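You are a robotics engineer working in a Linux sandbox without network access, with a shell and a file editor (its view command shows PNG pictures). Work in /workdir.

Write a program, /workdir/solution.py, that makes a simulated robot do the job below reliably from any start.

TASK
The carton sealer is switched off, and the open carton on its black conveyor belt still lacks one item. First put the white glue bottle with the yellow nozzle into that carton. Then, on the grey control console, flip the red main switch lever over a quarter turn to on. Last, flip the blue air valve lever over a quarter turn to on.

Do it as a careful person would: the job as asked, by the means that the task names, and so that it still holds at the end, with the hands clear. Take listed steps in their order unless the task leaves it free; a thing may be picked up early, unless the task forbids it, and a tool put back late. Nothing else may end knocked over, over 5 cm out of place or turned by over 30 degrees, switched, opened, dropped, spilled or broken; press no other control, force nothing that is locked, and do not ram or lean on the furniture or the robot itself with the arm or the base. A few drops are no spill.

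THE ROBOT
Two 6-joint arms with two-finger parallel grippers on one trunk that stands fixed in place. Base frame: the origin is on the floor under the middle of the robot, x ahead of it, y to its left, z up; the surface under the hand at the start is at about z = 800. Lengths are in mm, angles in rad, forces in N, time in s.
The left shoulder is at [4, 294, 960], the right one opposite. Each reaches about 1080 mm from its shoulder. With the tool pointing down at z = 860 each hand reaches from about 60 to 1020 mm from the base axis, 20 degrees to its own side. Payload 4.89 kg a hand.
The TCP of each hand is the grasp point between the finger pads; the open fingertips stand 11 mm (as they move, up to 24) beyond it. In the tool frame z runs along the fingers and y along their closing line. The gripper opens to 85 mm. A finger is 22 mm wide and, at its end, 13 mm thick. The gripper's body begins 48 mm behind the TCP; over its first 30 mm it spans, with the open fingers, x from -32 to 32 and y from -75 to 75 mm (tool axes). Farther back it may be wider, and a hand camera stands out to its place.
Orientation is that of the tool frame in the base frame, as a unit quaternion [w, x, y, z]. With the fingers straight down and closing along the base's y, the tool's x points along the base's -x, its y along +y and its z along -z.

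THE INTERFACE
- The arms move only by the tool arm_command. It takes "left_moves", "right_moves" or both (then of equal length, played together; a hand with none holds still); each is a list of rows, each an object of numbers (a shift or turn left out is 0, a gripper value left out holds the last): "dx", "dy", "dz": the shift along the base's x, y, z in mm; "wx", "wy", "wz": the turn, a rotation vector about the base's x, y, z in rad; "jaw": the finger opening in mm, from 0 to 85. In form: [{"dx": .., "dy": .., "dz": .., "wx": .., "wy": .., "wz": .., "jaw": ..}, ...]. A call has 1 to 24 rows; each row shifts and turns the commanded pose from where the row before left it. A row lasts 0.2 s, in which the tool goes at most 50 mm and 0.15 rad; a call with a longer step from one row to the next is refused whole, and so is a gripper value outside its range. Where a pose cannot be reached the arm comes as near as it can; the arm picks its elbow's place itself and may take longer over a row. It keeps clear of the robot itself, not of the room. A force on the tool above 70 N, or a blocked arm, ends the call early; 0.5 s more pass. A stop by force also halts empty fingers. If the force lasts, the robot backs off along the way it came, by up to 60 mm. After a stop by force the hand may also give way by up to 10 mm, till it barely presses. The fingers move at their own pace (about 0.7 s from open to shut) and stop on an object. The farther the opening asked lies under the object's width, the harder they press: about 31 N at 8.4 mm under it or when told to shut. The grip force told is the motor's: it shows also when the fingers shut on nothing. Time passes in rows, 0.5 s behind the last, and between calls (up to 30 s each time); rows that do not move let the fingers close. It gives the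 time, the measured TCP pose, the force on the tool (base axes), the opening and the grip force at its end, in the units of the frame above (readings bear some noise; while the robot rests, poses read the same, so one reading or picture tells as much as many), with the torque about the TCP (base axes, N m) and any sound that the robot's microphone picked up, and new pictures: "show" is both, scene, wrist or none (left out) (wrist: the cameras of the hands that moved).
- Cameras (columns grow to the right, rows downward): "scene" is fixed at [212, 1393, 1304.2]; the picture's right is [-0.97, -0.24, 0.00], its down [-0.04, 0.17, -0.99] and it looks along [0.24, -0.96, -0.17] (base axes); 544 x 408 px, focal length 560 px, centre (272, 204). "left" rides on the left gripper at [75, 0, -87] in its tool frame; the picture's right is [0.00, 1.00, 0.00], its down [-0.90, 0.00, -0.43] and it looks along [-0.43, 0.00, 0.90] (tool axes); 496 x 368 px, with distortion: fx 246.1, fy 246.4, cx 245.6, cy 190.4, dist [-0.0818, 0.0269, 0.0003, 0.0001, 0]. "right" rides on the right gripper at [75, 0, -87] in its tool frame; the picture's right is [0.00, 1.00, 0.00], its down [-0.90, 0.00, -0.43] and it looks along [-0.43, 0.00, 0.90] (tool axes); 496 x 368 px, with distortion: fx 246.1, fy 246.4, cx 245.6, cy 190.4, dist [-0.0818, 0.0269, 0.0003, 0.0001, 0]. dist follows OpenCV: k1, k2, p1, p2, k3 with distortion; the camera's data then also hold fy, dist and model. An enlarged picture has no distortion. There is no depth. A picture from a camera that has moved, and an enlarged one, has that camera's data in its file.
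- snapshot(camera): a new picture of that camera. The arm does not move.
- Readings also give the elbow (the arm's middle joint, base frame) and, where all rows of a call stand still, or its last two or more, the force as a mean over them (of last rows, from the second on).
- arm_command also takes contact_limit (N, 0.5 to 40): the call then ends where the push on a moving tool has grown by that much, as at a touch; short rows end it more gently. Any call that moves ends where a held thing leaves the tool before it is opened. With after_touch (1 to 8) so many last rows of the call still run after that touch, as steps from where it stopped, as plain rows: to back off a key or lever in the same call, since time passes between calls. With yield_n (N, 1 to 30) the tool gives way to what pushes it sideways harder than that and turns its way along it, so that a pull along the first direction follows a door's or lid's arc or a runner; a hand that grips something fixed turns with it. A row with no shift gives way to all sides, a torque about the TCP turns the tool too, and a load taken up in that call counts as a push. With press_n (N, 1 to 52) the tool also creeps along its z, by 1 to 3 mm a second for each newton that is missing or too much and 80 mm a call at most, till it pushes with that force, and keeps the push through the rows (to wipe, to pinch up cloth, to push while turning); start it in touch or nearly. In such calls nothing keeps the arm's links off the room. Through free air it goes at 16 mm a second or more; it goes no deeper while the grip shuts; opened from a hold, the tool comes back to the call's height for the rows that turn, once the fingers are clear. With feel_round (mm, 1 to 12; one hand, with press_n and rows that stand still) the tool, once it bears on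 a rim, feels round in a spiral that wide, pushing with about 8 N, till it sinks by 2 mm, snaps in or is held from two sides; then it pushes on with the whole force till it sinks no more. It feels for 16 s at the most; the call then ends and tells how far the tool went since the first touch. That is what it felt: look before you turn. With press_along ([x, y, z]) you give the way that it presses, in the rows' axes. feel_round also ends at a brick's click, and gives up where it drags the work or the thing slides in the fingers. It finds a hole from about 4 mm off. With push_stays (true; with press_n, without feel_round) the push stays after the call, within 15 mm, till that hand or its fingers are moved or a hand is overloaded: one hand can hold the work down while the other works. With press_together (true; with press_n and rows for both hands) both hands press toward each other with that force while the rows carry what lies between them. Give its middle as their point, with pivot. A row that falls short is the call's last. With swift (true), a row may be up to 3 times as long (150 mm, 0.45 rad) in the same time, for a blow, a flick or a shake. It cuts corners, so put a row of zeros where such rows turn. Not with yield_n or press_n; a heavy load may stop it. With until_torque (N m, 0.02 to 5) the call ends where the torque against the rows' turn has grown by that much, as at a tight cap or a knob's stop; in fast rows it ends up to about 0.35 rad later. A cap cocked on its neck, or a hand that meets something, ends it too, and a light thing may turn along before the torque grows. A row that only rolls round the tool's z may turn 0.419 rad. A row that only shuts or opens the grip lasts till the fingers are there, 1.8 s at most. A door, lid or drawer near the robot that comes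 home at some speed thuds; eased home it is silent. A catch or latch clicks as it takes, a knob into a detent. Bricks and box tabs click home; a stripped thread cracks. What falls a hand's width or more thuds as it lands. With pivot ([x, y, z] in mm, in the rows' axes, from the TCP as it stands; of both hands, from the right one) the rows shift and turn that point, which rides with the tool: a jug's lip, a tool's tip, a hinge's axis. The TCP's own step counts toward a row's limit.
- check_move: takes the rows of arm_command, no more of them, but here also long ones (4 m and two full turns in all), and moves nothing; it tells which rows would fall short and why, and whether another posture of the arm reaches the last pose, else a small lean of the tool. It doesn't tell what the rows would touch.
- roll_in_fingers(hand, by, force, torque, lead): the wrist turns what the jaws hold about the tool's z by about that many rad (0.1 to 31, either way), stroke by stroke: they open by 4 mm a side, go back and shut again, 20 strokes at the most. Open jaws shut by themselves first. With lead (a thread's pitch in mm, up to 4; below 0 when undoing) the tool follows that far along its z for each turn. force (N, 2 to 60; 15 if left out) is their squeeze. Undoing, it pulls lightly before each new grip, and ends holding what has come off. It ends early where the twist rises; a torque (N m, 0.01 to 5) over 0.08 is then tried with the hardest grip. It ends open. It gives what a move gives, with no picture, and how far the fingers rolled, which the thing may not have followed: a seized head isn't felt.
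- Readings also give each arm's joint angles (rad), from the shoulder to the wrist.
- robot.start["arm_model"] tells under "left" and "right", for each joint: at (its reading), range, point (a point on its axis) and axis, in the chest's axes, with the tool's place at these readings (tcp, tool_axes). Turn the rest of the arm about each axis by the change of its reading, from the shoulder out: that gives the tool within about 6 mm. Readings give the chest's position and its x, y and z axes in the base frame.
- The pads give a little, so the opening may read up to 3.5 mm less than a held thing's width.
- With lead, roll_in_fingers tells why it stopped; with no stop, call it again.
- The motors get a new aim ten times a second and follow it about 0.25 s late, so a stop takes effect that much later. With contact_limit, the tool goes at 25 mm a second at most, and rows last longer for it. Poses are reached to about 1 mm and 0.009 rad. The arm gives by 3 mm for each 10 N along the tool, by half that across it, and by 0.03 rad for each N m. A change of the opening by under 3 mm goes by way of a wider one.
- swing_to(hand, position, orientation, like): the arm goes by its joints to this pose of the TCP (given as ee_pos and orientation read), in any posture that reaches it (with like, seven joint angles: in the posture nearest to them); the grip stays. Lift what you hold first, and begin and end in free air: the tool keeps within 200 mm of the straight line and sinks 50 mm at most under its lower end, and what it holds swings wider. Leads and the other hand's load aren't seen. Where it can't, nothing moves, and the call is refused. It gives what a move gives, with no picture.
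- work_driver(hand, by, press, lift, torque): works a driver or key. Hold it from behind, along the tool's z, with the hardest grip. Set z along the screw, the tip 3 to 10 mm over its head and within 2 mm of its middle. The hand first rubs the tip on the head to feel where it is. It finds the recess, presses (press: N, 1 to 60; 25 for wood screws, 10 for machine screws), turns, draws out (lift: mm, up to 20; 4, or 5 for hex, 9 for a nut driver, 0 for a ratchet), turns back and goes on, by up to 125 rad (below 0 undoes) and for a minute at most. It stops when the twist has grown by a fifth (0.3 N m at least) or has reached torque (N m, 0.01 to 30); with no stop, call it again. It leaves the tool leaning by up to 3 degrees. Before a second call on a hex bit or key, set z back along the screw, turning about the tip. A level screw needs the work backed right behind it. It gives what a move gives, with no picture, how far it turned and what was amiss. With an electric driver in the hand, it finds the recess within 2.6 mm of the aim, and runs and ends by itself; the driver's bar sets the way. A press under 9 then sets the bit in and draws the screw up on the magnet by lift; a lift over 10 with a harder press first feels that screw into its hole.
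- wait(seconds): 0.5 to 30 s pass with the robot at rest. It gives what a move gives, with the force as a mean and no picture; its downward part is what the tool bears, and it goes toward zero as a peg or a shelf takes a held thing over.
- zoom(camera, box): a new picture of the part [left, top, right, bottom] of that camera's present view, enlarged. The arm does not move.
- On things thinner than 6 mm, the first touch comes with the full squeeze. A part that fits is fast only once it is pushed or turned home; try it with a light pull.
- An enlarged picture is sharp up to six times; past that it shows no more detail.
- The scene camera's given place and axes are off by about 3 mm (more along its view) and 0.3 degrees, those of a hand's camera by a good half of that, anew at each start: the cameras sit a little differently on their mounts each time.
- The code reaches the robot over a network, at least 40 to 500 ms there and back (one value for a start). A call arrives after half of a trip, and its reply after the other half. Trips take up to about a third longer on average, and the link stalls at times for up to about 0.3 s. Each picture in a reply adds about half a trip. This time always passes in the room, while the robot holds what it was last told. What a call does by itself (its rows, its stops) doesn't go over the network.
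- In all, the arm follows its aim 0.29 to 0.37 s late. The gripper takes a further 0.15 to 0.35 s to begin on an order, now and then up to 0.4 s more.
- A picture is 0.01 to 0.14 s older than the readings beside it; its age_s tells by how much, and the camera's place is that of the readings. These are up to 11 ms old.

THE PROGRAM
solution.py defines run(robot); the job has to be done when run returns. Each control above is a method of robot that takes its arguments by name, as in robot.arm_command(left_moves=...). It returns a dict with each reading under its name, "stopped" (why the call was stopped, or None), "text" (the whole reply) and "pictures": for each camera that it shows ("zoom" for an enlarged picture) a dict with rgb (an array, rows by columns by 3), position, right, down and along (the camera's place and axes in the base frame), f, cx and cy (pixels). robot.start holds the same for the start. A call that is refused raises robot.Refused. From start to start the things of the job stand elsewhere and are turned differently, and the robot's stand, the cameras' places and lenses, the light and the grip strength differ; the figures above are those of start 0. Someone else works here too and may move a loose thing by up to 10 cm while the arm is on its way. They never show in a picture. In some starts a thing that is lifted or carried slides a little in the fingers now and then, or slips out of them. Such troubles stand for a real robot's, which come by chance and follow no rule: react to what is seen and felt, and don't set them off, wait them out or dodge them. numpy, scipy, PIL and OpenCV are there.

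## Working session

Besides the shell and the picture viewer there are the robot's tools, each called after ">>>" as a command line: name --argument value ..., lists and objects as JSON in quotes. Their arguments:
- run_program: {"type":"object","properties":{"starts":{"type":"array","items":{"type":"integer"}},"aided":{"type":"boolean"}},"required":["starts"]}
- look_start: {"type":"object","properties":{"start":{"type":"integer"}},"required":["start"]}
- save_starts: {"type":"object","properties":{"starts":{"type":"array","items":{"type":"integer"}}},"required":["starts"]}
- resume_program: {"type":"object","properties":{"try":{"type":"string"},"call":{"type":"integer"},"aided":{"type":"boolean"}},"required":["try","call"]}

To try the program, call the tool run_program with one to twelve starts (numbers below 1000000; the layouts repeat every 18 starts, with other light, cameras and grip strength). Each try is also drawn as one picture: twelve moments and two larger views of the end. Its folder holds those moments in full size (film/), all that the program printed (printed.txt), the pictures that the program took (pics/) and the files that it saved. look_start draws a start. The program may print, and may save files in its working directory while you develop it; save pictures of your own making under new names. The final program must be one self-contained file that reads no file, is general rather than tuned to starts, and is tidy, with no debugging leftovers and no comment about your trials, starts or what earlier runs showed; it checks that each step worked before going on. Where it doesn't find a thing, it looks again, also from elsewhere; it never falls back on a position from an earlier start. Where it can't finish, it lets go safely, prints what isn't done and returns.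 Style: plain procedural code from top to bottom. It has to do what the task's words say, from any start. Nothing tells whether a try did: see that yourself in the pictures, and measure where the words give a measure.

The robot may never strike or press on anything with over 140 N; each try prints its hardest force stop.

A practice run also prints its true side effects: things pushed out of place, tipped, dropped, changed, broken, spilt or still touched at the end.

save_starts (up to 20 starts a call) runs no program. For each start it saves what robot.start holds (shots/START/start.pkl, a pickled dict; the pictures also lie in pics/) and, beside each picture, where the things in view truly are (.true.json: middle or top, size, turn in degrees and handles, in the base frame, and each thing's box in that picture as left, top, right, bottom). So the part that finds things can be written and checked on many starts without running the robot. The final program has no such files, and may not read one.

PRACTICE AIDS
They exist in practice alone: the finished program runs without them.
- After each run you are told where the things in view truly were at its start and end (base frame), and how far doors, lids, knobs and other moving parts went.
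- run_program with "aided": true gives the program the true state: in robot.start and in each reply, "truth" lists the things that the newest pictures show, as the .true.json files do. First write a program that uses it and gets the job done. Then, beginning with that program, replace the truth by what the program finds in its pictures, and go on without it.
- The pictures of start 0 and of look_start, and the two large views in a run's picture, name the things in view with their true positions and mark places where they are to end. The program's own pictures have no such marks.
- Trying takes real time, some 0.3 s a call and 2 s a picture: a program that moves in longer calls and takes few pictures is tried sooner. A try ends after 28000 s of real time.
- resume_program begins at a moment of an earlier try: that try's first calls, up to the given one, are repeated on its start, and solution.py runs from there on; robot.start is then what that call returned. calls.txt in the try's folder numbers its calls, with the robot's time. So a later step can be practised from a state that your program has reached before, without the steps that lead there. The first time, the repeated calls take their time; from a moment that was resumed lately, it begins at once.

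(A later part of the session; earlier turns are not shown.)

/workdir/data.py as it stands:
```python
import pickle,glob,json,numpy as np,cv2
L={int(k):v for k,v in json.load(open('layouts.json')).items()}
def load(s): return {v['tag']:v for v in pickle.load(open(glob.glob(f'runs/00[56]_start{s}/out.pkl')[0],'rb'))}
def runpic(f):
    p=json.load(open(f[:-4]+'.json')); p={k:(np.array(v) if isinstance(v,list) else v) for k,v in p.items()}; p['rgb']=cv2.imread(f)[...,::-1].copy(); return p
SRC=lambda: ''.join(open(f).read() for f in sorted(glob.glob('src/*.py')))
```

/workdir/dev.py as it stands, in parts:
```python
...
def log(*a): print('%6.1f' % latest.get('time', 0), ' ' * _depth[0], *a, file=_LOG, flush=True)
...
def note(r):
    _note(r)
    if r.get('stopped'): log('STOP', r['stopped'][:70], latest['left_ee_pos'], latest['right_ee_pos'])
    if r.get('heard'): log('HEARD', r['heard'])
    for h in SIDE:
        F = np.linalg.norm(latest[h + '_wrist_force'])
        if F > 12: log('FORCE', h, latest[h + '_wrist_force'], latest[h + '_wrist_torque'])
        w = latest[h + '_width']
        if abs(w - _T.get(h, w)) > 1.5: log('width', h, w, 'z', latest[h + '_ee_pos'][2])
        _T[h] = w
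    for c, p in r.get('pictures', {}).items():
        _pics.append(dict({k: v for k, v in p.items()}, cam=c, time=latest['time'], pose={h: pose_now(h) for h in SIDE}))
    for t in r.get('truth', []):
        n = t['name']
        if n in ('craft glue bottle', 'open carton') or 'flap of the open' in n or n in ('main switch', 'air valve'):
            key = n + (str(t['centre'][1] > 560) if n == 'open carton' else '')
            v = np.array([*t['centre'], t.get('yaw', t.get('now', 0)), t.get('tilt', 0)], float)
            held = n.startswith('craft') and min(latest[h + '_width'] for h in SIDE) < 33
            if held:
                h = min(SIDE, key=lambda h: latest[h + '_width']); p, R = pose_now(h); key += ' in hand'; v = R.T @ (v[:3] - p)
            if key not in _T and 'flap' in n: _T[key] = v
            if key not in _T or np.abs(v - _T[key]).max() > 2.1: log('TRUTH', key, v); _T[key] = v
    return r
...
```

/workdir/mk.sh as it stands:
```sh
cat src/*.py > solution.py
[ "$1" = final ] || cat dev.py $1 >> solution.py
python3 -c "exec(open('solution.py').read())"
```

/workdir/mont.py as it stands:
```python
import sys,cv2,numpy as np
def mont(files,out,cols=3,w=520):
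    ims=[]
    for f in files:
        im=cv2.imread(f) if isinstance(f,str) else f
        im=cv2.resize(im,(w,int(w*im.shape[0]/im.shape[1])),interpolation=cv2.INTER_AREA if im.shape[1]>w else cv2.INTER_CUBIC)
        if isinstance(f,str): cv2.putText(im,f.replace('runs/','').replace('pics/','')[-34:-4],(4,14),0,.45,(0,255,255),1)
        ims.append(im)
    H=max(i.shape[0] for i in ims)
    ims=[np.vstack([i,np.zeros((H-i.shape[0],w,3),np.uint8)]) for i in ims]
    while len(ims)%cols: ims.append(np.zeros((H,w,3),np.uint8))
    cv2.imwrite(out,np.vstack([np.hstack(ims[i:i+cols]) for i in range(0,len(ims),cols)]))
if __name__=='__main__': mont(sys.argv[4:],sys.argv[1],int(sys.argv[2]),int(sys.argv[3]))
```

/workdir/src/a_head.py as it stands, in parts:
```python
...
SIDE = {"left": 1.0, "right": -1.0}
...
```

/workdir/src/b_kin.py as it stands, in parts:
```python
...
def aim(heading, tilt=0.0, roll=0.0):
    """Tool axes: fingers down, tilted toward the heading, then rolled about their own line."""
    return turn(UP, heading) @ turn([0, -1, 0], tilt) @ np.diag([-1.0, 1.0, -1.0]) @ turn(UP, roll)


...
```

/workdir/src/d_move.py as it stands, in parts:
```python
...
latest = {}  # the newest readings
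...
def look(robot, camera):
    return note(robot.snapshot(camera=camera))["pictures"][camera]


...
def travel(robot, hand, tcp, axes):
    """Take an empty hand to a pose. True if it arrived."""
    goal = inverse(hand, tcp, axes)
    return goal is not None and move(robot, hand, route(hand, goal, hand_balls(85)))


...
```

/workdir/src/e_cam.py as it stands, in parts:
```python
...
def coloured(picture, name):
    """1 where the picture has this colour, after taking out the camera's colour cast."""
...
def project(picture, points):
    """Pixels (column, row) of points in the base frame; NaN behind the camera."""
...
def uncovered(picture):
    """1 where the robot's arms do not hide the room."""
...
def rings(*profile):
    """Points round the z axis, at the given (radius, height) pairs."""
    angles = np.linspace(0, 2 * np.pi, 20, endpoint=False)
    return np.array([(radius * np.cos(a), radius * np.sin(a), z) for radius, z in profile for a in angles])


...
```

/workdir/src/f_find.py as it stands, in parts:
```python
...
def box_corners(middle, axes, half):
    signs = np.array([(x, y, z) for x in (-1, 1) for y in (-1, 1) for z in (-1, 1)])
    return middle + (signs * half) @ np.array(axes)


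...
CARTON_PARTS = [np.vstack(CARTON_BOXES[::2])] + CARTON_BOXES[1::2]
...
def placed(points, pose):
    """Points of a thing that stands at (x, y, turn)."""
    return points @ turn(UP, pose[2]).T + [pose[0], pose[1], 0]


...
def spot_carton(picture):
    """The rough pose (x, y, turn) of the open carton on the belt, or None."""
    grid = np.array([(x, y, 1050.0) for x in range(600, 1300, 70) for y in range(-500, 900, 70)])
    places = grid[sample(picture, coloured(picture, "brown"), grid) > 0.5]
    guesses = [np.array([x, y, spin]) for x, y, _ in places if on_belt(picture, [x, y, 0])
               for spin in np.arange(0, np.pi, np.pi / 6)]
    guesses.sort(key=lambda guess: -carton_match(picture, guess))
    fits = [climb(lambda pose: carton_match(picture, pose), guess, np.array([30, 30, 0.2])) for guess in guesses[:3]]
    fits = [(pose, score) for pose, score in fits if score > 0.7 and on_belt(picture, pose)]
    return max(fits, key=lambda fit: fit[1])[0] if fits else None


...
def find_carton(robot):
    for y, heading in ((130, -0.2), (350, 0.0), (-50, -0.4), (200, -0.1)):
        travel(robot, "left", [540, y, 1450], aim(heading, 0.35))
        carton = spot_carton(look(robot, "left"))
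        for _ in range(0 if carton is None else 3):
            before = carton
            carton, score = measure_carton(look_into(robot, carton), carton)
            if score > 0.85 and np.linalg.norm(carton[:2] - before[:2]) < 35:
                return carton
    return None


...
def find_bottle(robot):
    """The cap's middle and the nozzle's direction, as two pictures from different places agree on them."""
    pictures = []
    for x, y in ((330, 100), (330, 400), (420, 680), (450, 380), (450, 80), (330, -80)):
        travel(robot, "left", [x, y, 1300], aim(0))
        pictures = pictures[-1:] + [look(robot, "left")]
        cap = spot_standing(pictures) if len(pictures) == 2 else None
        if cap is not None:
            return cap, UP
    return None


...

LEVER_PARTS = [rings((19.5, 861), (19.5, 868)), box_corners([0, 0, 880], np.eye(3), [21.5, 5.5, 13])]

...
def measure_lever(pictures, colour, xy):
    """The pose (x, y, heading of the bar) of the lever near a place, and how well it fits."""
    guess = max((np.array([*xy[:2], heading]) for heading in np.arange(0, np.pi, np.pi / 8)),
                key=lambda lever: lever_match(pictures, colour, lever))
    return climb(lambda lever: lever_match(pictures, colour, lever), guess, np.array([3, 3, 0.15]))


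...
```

```bash
cd /workdir && python3 - <<'E'
s=open('dev.py').read()
s=s.replace("        n = t['name']\n","        n = t['name']; t.setdefault('centre', t.get('top'))\n")
open('dev.py','w').write(s)
E
bash mk.sh; wc -l src/*.py; cat runs/010_start0/log.txt
```

```text
   33 src/a_head.py
  132 src/b_kin.py
   76 src/c_plan.py
   93 src/d_move.py
  111 src/e_cam.py
  186 src/f_find.py
  183 src/g_job.py
  814 total
   0.0  TRUTH craft glue bottle [429. 354. 887.  78.   0.]
   0.0  TRUTH main switch [590. -70. 872.   0.   0.]
   0.0  TRUTH air valve [ 590. -150.  872.    0.    0.]
  13.2    spot_standing  -> [431.3  354.97 941.  ] 
  13.2   find_bottle  -> ([431.3  354.97 941.  ],[0. 0. 1.]) 
  17.2    spot_carton  -> [919.06 153.98   2.3 ] (1.2s)
```

>>> run_program --starts '[0,16]' --aided true

```text
start 0: the program ran to its end; ended at 158 s after 93 calls; force stops 0; side effects: none; picture: runs/011_start0/film.png
truly, at the start (base frame, mm): craft glue bottle middle [429.0, 354.0, 887.0], turned 78.0 degrees; main switch middle [590.0, -70.0, 872.0], turned to 0.0 degrees (shut 0.0, open 90.0); air valve middle [590.0, -150.0, 872.0], turned to 0.0 degrees (shut 0.0, open 90.0); reset button middle [505.0, -175.0, 866.0], slid to -0.0 (shut 0.0, open 5.0); stop button middle [505.0, -120.0, 866.0], slid to -0.0 (shut 0.0, open 5.0); jog button middle [505.0, -230.0, 866.0], slid to -0.0 (shut 0.0, open 5.0); start button middle [505.0, -65.0, 866.0], slid to -0.0 (shut 0.0, open 5.0)
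truly, at the end (base frame, mm): craft glue bottle middle [843.0, 245.0, 901.0], turned 66.0 degrees; open carton top [906.0, 157.0, 814.0], turned 130.0 degrees; main switch middle [590.0, -70.0, 872.0], turned to 90.0 degrees (shut 0.0, open 90.0); air valve middle [590.0, -150.0, 872.0], turned to 90.0 degrees (shut 0.0, open 90.0)
truly, parts that move: main switch turns from 0 (shut) to 90 (open) degrees: 0 at the start, 0 to 90 on the way, 90 at the end; air valve turns from 0 (shut) to 90 (open) degrees: 0 at the start, 0 to 90 on the way, 90 at the end; reset button slides from 0 (shut) to 5 (open) mm: -0 at the start, -0 to -0 on the way, -0 at the end; stop button slides from 0 (shut) to 5 (open) mm: -0 at the start, -0 to -0 on the way, -0 at the end; jog button slides from 0 (shut) to 5 (open) mm: -0 at the start, -0 to -0 on the way, -0 at the end; start button slides from 0 (shut) to 5 (open) mm: -0 at the start, -0 to -0 on the way, -0 at the end; back flap of the open carton turns from 90 (shut) to 0 (open) degrees: -3 at the start, -3 to -3 on the way, -3 at the end; leading flap of the open carton turns from 90 (shut) to 0 (open) degrees: 17 at the start, 17 to 17 on the way, 17 at the end
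Done.

start 16: the program ran to its end; ended at 167 s after 102 calls; force stops 0; side effects: none; picture: runs/011_start16/film.png
truly, at the start (base frame, mm): craft glue bottle middle [250.0, 217.0, 887.0], turned 140.0 degrees; main switch middle [590.0, -70.0, 872.0], turned to 0.0 degrees (shut 0.0, open 90.0); air valve middle [590.0, -150.0, 872.0], turned to 0.0 degrees (shut 0.0, open 90.0); light bulb box middle [505.0, 239.0, 859.0], turned -82.0 degrees; start button middle [505.0, -65.0, 866.0], slid to -0.0 (shut 0.0, open 5.0); box of wood screws middle [510.0, 109.0, 826.0], turned -87.0 degrees
truly, at the end (base frame, mm): craft glue bottle middle [784.0, -164.0, 901.0], turned 162.0 degrees; main switch middle [590.0, -70.0, 872.0], turned to 90.0 degrees (shut 0.0, open 90.0); air valve middle [590.0, -150.0, 872.0], turned to 90.0 degrees (shut 0.0, open 90.0)
truly, parts that move: main switch turns from 0 (shut) to 90 (open) degrees: 0 at the start, 0 to 90 on the way, 90 at the end; air valve turns from 0 (shut) to 90 (open) degrees: 0 at the start, 0 to 90 on the way, 90 at the end; start button slides from 0 (shut) to 5 (open) mm: -0 at the start, -0 to -0 on the way, -0 at the end; back flap of the open carton turns from 90 (shut) to 0 (open) degrees: -3 at the start, -3 to -3 on the way, -3 at the end; leading flap of the open carton turns from 90 (shut) to 0 (open) degrees: 17 at the start, 17 to 17 on the way, 17 at the end; trailing flap of the open carton turns from 90 (shut) to 0 (open) degrees: 3 at the start, 3 to 3 on the way, 3 at the end; stop button slides from 0 (shut) to 5 (open) mm: -0 at the start, -0 to -0 on the way, -0 at the end; reset button slides from 0 (shut) to 5 (open) mm: -0 at the start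, -0 to -0 on the way, -0 at the end
Done.
```

```bash
cd /workdir && cat runs/011_start0/log.txt; grep -v cap_in_hand runs/011_start16/log.txt
```

```text
   0.0  TRUTH craft glue bottle [429. 354. 887.  78.   0.]
   0.0  TRUTH main switch [590. -70. 872.   0.   0.]
   0.0  TRUTH air valve [ 590. -150.  872.    0.    0.]
  13.2    spot_standing  -> [430.42 355.41 941.  ] 
  13.2   find_bottle  -> ([430.42 355.41 941.  ],[0. 0. 1.]) 
  17.3    spot_carton  -> [917.75 153.65   2.31] (1.4s)
  24.4    TRUTH open cartonFalse [906. 157. 814. 130.   0.]
  24.4    measure_carton  -> ([903.34 155.59   2.28],0.90) (1.4s)
  24.4   find_carton  -> [903.34 155.59   2.28] (2.8s)
  24.4   plan_release (left) -> ([0.06 1.15 0.2  1.09 1.57 0.07],-6.00) 
  24.4   plan_release (right) -> ([ 0.5   1.02  0.2   1.69  1.5  -0.14],184.01) (1.3s)
  24.4   choose_hand  -> left 
  30.6    width left 70.2 z 1470.8
  42.3    spot_standing  -> [430.7  354.58 941.  ] 
  43.9    spot_standing  -> [430.6  354.31 941.  ] 
  47.5    spot_standing  -> [430.55 354.36 941.  ] 
  49.7    width left 29.3 z 951.6
  49.7    TRUTH craft glue bottle in hand [-12.43   0.31  62.53]
  49.7   grip_cap  -> True 
  49.7    cap_in_hand  -> -1.56 
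  52.0    cap_in_hand  -> -1.80 
  53.8    cap_in_hand  -> -0.81 
  55.6    cap_in_hand  -> -1.28 
  57.2    cap_in_hand  -> -0.90 
  59.0    cap_in_hand  -> -0.54 
  60.7    cap_in_hand  -> -1.13 
  62.5    cap_in_hand  -> -1.23 
  64.4    cap_in_hand  -> -1.42 
  66.2    cap_in_hand  -> -1.10 
  67.9    cap_in_hand  -> -1.57 
  69.4    cap_in_hand  -> -2.61 
  69.4    carton_moved  -> False 
  75.5    TRUTH open cartonFalse [906. 157. 934. 130.   0.]
  76.9    TRUTH craft glue bottle in hand [-9.69  0.25 63.85]
  76.9    TRUTH open cartonFalse [906. 157. 814. 130.   0.]
  76.9    TRUTH open cartonFalse [906. 157. 934. 130.   0.]
  79.9    STOP stopped in row 12 (left hand): the force on the tool changed by as muc [853.6, 241.3, 966.6] [399.7, -399.8, 1399.2]
  79.9    TRUTH open cartonFalse [906. 157. 814. 130.   0.]
  79.9    TRUTH open cartonFalse [906. 157. 934. 130.   0.]
  81.7    width left 48.8 z 966.5
  81.7    TRUTH craft glue bottle [843. 245. 901.  66.   0.]
  81.7    TRUTH open cartonFalse [906. 157. 814. 130.   0.]
  81.7    TRUTH open cartonFalse [906. 157. 934. 130.   0.]
  83.4    TRUTH open cartonFalse [906. 157. 814. 130.   0.]
  83.4    TRUTH open cartonFalse [906. 157. 934. 130.   0.]
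  83.4    TRUTH open cartonFalse [906. 157. 814. 130.   0.]
  83.4    TRUTH open cartonFalse [906. 157. 934. 130.   0.]
  83.4    shows_bottle_in  -> True 
  88.1    TRUTH open cartonFalse [906. 157. 814. 130.   0.]
  88.1   bring_in  -> True (1.8s)
  88.1  pack_bottle  -> True (7.5s)
 102.5  spot_levers  -> {red:[586.7  -69.82   1.35],blue:[ 585.63 -149.75    1.51]} 
 104.8   width right 36.8 z 1130.1
 115.8   width right 12.0 z 897.1
 115.8   TRUTH craft glue bottle in hand [-318.43 -252.22    0.04]
 119.2   TRUTH craft glue bottle in hand [-313.73  257.83   -0.56]
 119.2   TRUTH main switch [590.  -70.  872.   78.4   0. ]
 122.3   STOP stopped in row 13 (right hand): the torque grew by the amount asked; t [400.5, 679.6, 1399.4] [587.3, -70.2, 897.0]
 122.3   HEARD click
 122.3   TRUTH craft glue bottle in hand [-255.08  315.72    1.08]
 122.3   TRUTH main switch [590. -70. 872.  90.   0.]
 124.1   width right 35.9 z 897.0
 126.2  turn_on (red) -> True 
 137.8   FORCE right [12.0, -1.0, -0.1] [-0.12, -0.1, 0.05]
 137.8   width right 12.1 z 894.8
 137.8   TRUTH craft glue bottle in hand [-410.11 -231.46   -5.29]
 137.8   TRUTH air valve [ 590. -150.  872.    3.    0.]
 141.2   FORCE right [16.0, 3.1, -1.7] [-0.14, -0.44, 0.03]
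 141.2   TRUTH craft glue bottle in hand [-312.16  352.48   -2.04]
 141.2   TRUTH air valve [ 590.  -150.   872.    81.3    0. ]
 143.8   STOP stopped in row 11 (right hand): the torque grew by the amount asked; t [400.5, 679.7, 1399.3] [587.6, -150.3, 895.1]
 143.8   HEARD click
 143.8   TRUTH craft glue bottle in hand [-253.85  396.34   -0.47]
 143.8   TRUTH air valve [ 590. -150.  872.   90.    0.]
 145.3   width right 35.7 z 895.1
 147.5  turn_on (blue) -> True 
   0.0  TRUTH craft glue bottle [250. 217. 887. 140.   0.]
   0.0  TRUTH main switch [590. -70. 872.   0.   0.]
   0.0  TRUTH air valve [ 590. -150.  872.    0.    0.]
  13.4    spot_standing  -> [248.59 215.16 941.  ] 
  13.4   find_bottle  -> ([248.59 215.16 941.  ],[0. 0. 1.]) 
  17.5    spot_carton  -> [907.82 -86.13   1.13] (1.0s)
  24.3    TRUTH open cartonFalse [903. -81. 814.  64.   0.]
  24.3    measure_carton  -> ([903.12 -79.45   1.12],0.84) (1.1s)
  26.5    measure_carton  -> ([903.03 -79.87   1.12],0.85) (1.1s)
  26.5   find_carton  -> [903.03 -79.87   1.12] (3.3s)
  26.5   plan_release (left) -> ([ 0.32  1.04  0.2   1.58  1.51 -0.1 ],139.03) (1.8s)
  26.5   plan_release (right) -> ([ 0.16  1.15  0.2   1.04  1.57 -0.04],-5.23) 
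  26.5   choose_hand  -> right 
  40.4    width right 70.2 z 1399.6
  50.8    spot_standing  -> [249.9  219.15 941.  ] 
  52.5    spot_standing  -> [249.8  219.47 941.  ] 
  56.3    spot_standing  -> [249.88 219.08 941.  ] 
  58.6    width right 29.7 z 951.0
  58.6    TRUTH craft glue bottle in hand [-18.16  -1.41  60.33]
  58.6   grip_cap  -> True 
  79.3    TRUTH craft glue bottle in hand [-16.69  -0.53  62.61]
  85.0    TRUTH craft glue bottle in hand [-13.32  -1.13  63.08]
  86.8    carton_moved  -> False 
  93.3    TRUTH craft glue bottle in hand [-7.84 -0.47 65.4 ]
  93.3    TRUTH open cartonFalse [903. -81. 934.  64.   0.]
  94.7    TRUTH open cartonFalse [903. -81. 814.  64.   0.]
  94.7    TRUTH open cartonFalse [903. -81. 934.  64.   0.]
  97.2    STOP stopped in row 9 (right hand): the force on the tool changed by as muc [400.9, 679.9, 1398.8] [816.1, -158.8, 970.1]
  97.2    TRUTH open cartonFalse [903. -81. 814.  64.   0.]
  97.2    TRUTH open cartonFalse [903. -81. 934.  64.   0.]
  99.0    width right 48.9 z 970.2
  99.0    TRUTH craft glue bottle [ 785. -162.  902.  162.    2.]
  99.0    TRUTH open cartonFalse [903. -81. 814.  64.   0.]
  99.0    TRUTH open cartonFalse [903. -81. 934.  64.   0.]
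 101.0    TRUTH open cartonFalse [903. -81. 814.  64.   0.]
 101.0    TRUTH open cartonFalse [903. -81. 934.  64.   0.]
 101.0    TRUTH open cartonFalse [903. -81. 814.  64.   0.]
 101.0    TRUTH open cartonFalse [903. -81. 934.  64.   0.]
 101.0    shows_bottle_in  -> True 
 105.6    TRUTH open cartonFalse [903. -81. 814.  64.   0.]
 105.6   bring_in  -> True (2.4s)
 105.6  pack_bottle  -> True (8.8s)
 110.5  spot_levers  -> {red:[589.03 -68.17   1.32],blue:[ 588.41 -148.95    1.71]} 
 112.4   width right 35.5 z 1130.6
 114.9   TRUTH open cartonFalse [903. -81. 934.  64.   0.]
 123.5   width right 12.2 z 896.4
 123.5   TRUTH craft glue bottle in hand [  95.87 -193.62   -4.47]
 126.9   TRUTH craft glue bottle in hand [-167.16 -134.51   -3.25]
 126.9   TRUTH main switch [590.  -70.  872.   77.2   0. ]
 130.2   STOP stopped in row 14 (right hand): the torque grew by the amount asked; t [399.9, 680.0, 1400.1] [591.2, -70.0, 896.7]
 130.2   HEARD click
 130.2   TRUTH craft glue bottle in hand [-193.19  -93.25   -2.39]
 130.2   TRUTH main switch [590. -70. 872.  90.   0.]
 131.8   width right 35.7 z 896.7
 134.0  turn_on (red) -> True 
 145.7   width right 12.0 z 895.8
 145.7   TRUTH craft glue bottle in hand [  12.31 -194.58   -3.81]
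 149.1   TRUTH craft glue bottle in hand [-187.29  -51.42   -4.43]
 149.1   TRUTH air valve [ 590.  -150.   872.    78.8    0. ]
 152.2   STOP stopped in row 13 (right hand): the torque grew by the amount asked; t [400.0, 680.0, 1400.1] [590.2, -150.3, 895.8]
 152.2   HEARD click
 152.2   TRUTH craft glue bottle in hand [-193.88  -12.92   -4.06]
 152.2   TRUTH air valve [ 590. -150.  872.   90.    0.]
 154.0   width right 35.5 z 895.8
 156.2  turn_on (blue) -> True 
```

View /workdir/runs/011_start16/film.png

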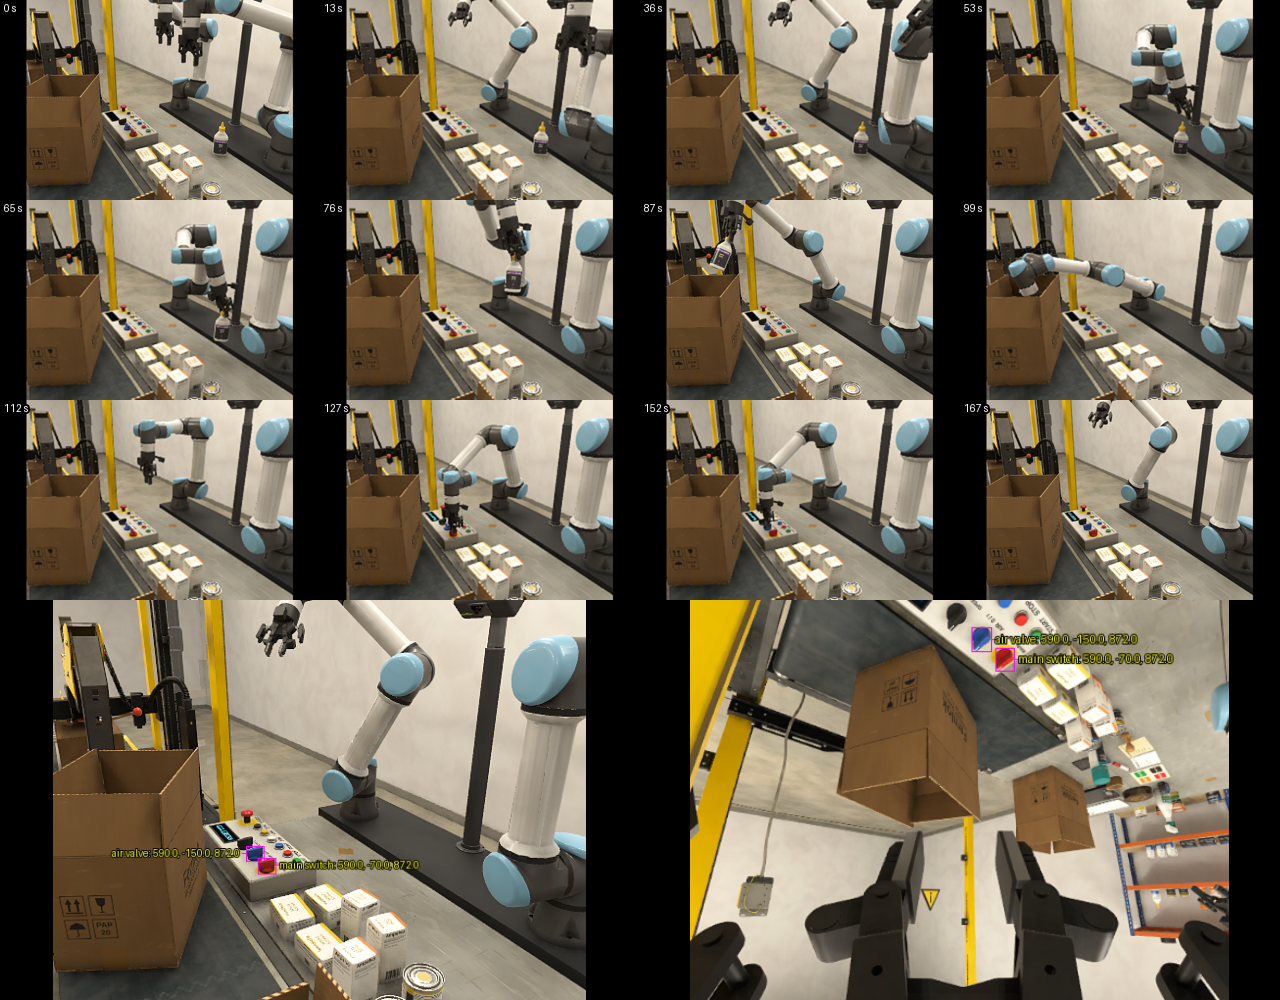

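```bash
cd /workdir && python3 - <<'E'
s=open('dev.py').read()
s=s.replace("key = n + (str(t['centre'][1] > 560) if n == 'open carton' else '')","key = n + (str(t['centre'][1] > 560)[0] if n == 'open carton' else '')")
s=s.replace("            held = n.startswith('craft') and min(latest[h + '_width'] for h in SIDE) < 33\n","            if n == 'open carton': v[2] = 0\n            held = n.startswith('craft') and any(latest[h + '_width'] < 33 and np.linalg.norm(v[:3] - latest[h + '_ee_pos']) < 150 for h in SIDE)\n")
open('dev.py','w').write(s)
E
cat >> data.py <<'E'
def pics(run): return pickle.load(open(f'runs/{run}/pics.pkl','rb'))
def draw(im,p,parts,col=(0,255,0),K=1,o=(0,0),project=None):
    for part in parts:
        px=(project(p,part)-o+.5)*K-.5
        if np.isfinite(px).all(): cv2.polylines(im,[cv2.convexHull((px*16).astype(np.int32))],True,col,1,cv2.LINE_AA,4)
E
cat > v.py <<'E'
from data import *
from mont import mont
exec(SRC())
ims=[]
for run,s in (('011_start0',0),('011_start16',16)):
    P=pics(run); print([(i,p['cam'],p['time']) for i,p in enumerate(P)][3:14], len(P))
    c=np.array([*L[s]['carton'][:2],np.radians(L[s]['carton'][2])])
    for p in P[5:7]:
        im=p['rgb'][...,::-1].copy(); draw(im,p,[placed(x,c) for x in CARTON_PARTS],project=project); ims.append(im)
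        ims.append((np.dstack([uncovered(p)*100,coloured(p,'brown')*200,coloured(p,'yellow')*255])).astype(np.uint8))
    for p,col,dy in ((P[-6],'red',0),(P[-5],'red',0),(P[-3],'blue',-80),(P[-2],'blue',-80)):
        lv=np.array([590,-70+dy,np.pi/2]); c=project(p,[*lv[:2],875]); K=4;h=60
        im=cv2.getRectSubPix(p['rgb'][...,::-1].copy(),(2*h+1,2*h-29),tuple(map(float,c))); im=cv2.resize(im,None,fx=K,fy=K,interpolation=cv2.INTER_CUBIC)
        draw(im,p,[placed(x,lv) for x in LEVER_PARTS],K=K,o=c-[h,h-15],project=project); ims.append(im)
mont(ims,'view/a.png',4,480)
E
python3 v.py
```

```text
[(3, 'left', 8.6), (4, 'left', 13.2), (5, 'left', 17.3), (6, 'left', 24.4), (7, 'scene', 24.4), (8, 'right', 28.9), (9, 'left', 42.3), (10, 'left', 43.9), (11, 'left', 47.5), (12, 'left', 49.7), (13, 'left', 52.0)] 34
[(3, 'left', 8.4), (4, 'left', 13.4), (5, 'left', 17.5), (6, 'left', 24.3), (7, 'left', 26.5), (8, 'scene', 26.5), (9, 'left', 38.6), (10, 'right', 50.8), (11, 'right', 52.5), (12, 'right', 56.3), (13, 'right', 58.6)] 39
```

View /workdir/view/a.png

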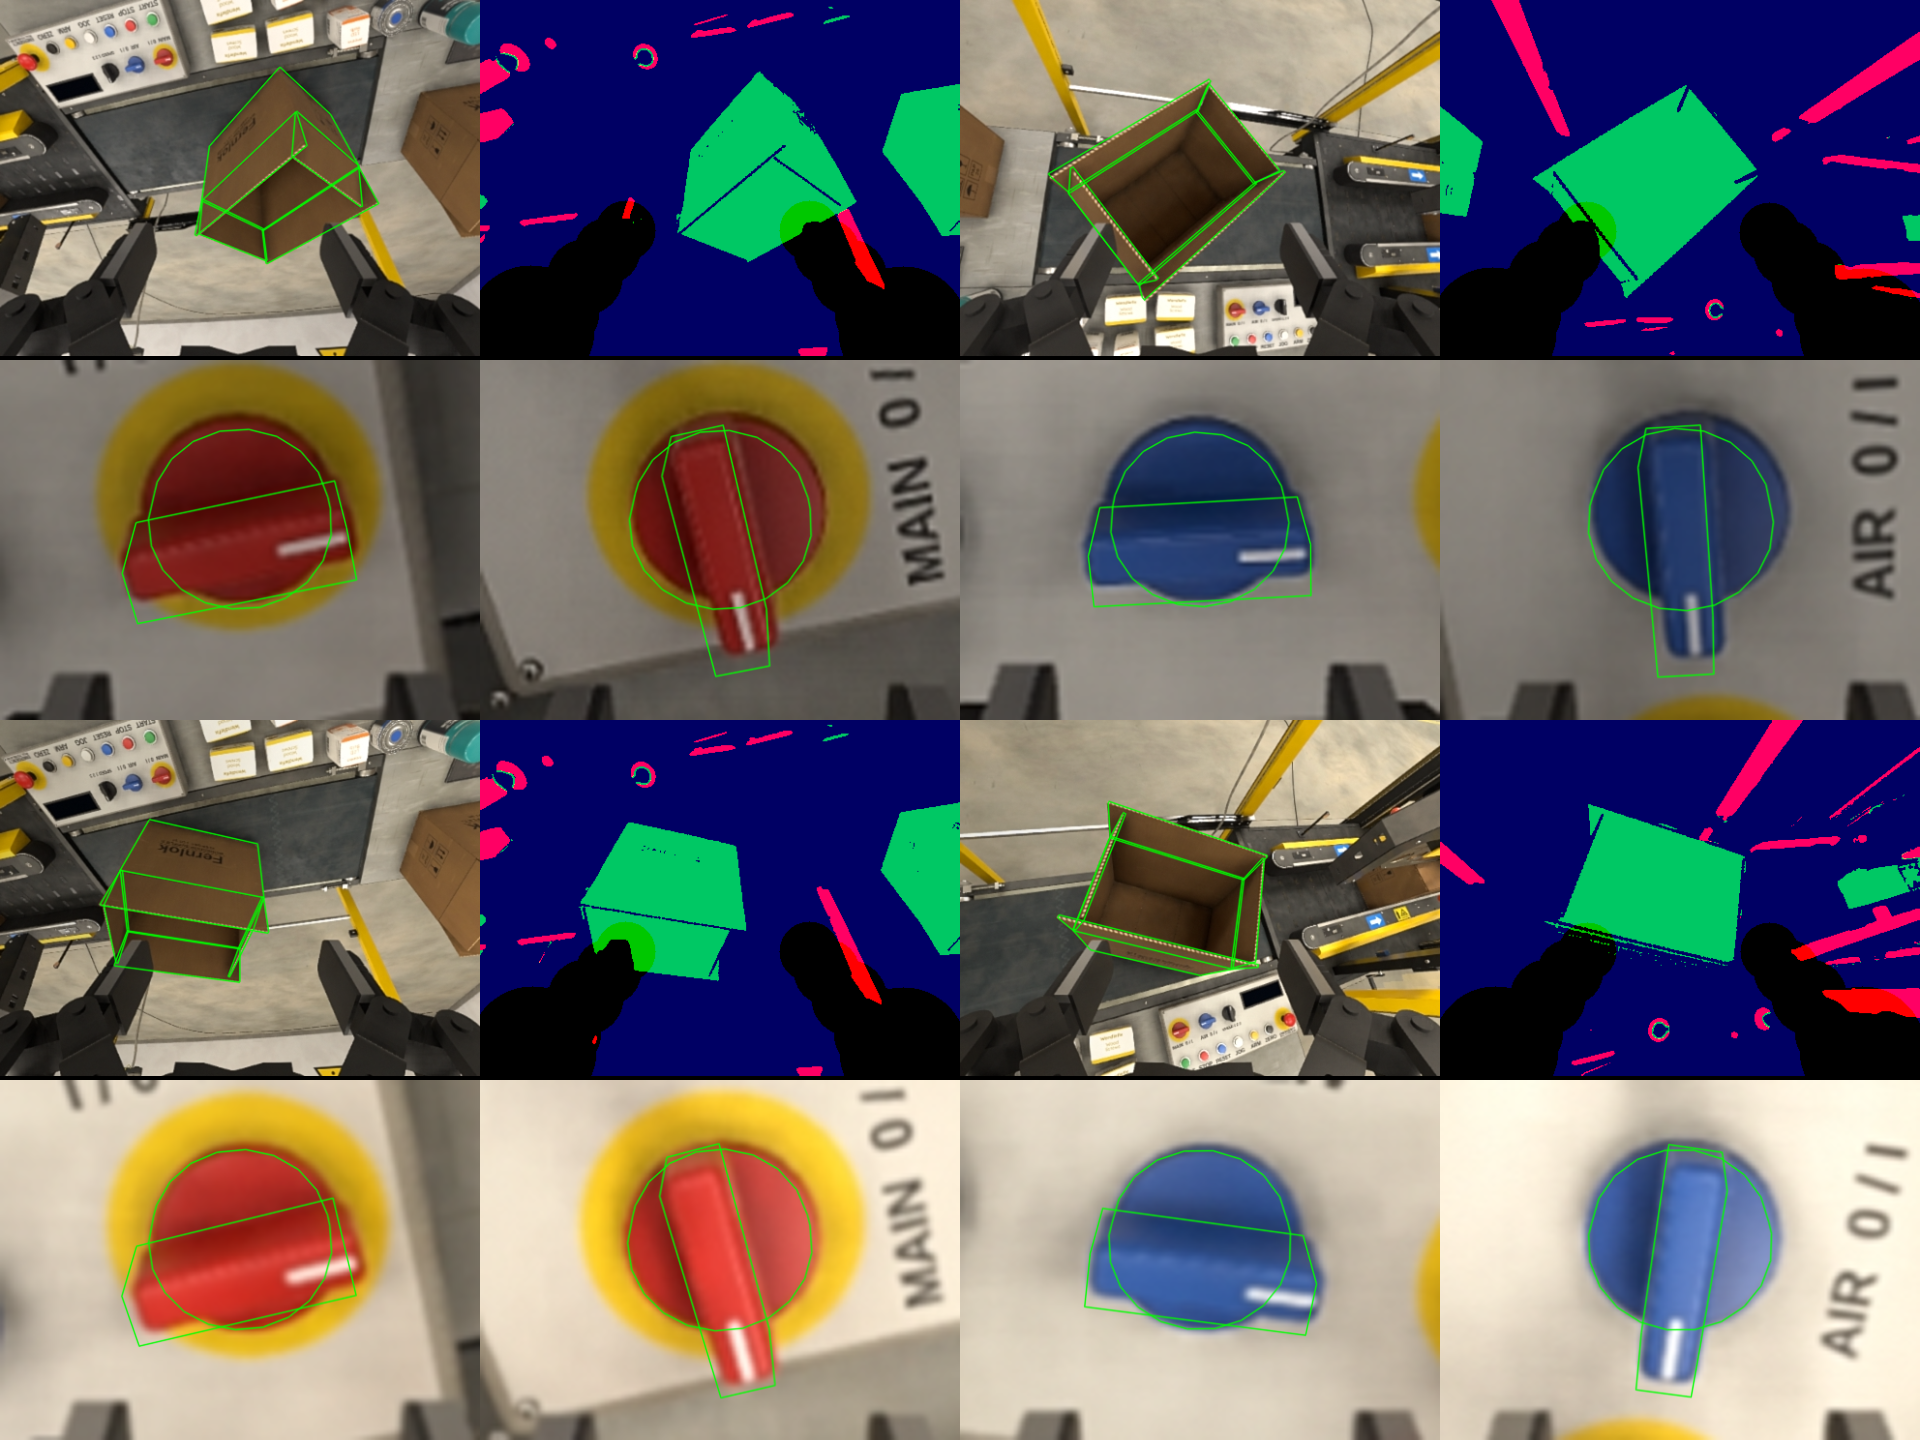

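```bash
cd /workdir && python3 - <<'E'
s=open('src/f_find.py').read()
s=s.replace("LEVER_PARTS = [rings((19.5, 861), (19.5, 868)), box_corners([0, 0, 880], np.eye(3), [21.5, 5.5, 13])]","LEVER_PARTS = [rings((20.7, 860), (20.7, 866)), box_corners([0, 0, 878], np.eye(3), [21.5, 5.7, 12.5])]")
s=s.replace("if score > 0.7 and on_belt","if score > 0.6 and on_belt").replace("if score > 0.85 and np","if score > 0.72 and np")
open('src/f_find.py','w').write(s)
s=open('src/g_job.py').read()
s=s.replace('''    pictures = []
    for heading in (off - np.pi / 2, off):
        travel(robot, "right", [*lever[:2], 975], aim(heading))
        pictures.append(look(robot, "right"))
    lever, score = measure_lever(pictures, colour, lever)
    off += (lever[2] - off + np.pi / 2) % np.pi - np.pi / 2
''','''    fits = []
    for heading in (off - np.pi, off):  # from opposite sides, so that the camera's own offset cancels
        travel(robot, "right", [*lever[:2], 975], aim(heading))
        fit = measure_lever([look(robot, "right")], colour, lever)[0]
        fits.append([*fit[:2], off + (fit[2] - off + np.pi / 2) % np.pi - np.pi / 2])
    lever = np.mean(fits, axis=0)
    off = lever[2]
''')
open('src/g_job.py','w').write(s)
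E
cat > summ.py <<'E'
import sys,glob,re
pat=sys.argv[2] if len(sys.argv)>2 else 'STOP|HEARD|FORCE|False|None|TRUTH (craft|open|back|lead|trail|front)|measure_carton|choose_hand|put_back|stand_up'
for d in sorted(glob.glob(f'runs/{sys.argv[1]}_start*'),key=lambda d:int(d.split('start')[1])):
    print('==',d,'layout',int(d.split('start')[1])%18,open(d+'/printed.txt').read().strip()[-200:])
    for l in open(d+'/log.txt'):
        if re.search(pat,l) and not re.search('torque grew|HEARD click|carton_moved  -> False',l):
            print(re.sub(r' +',' ',l.rstrip()).replace('TRUTH ','T:').replace('craft glue ','').replace('stopped in row','row')[:110])
E
bash mk.sh
```

```text
(no output)
```

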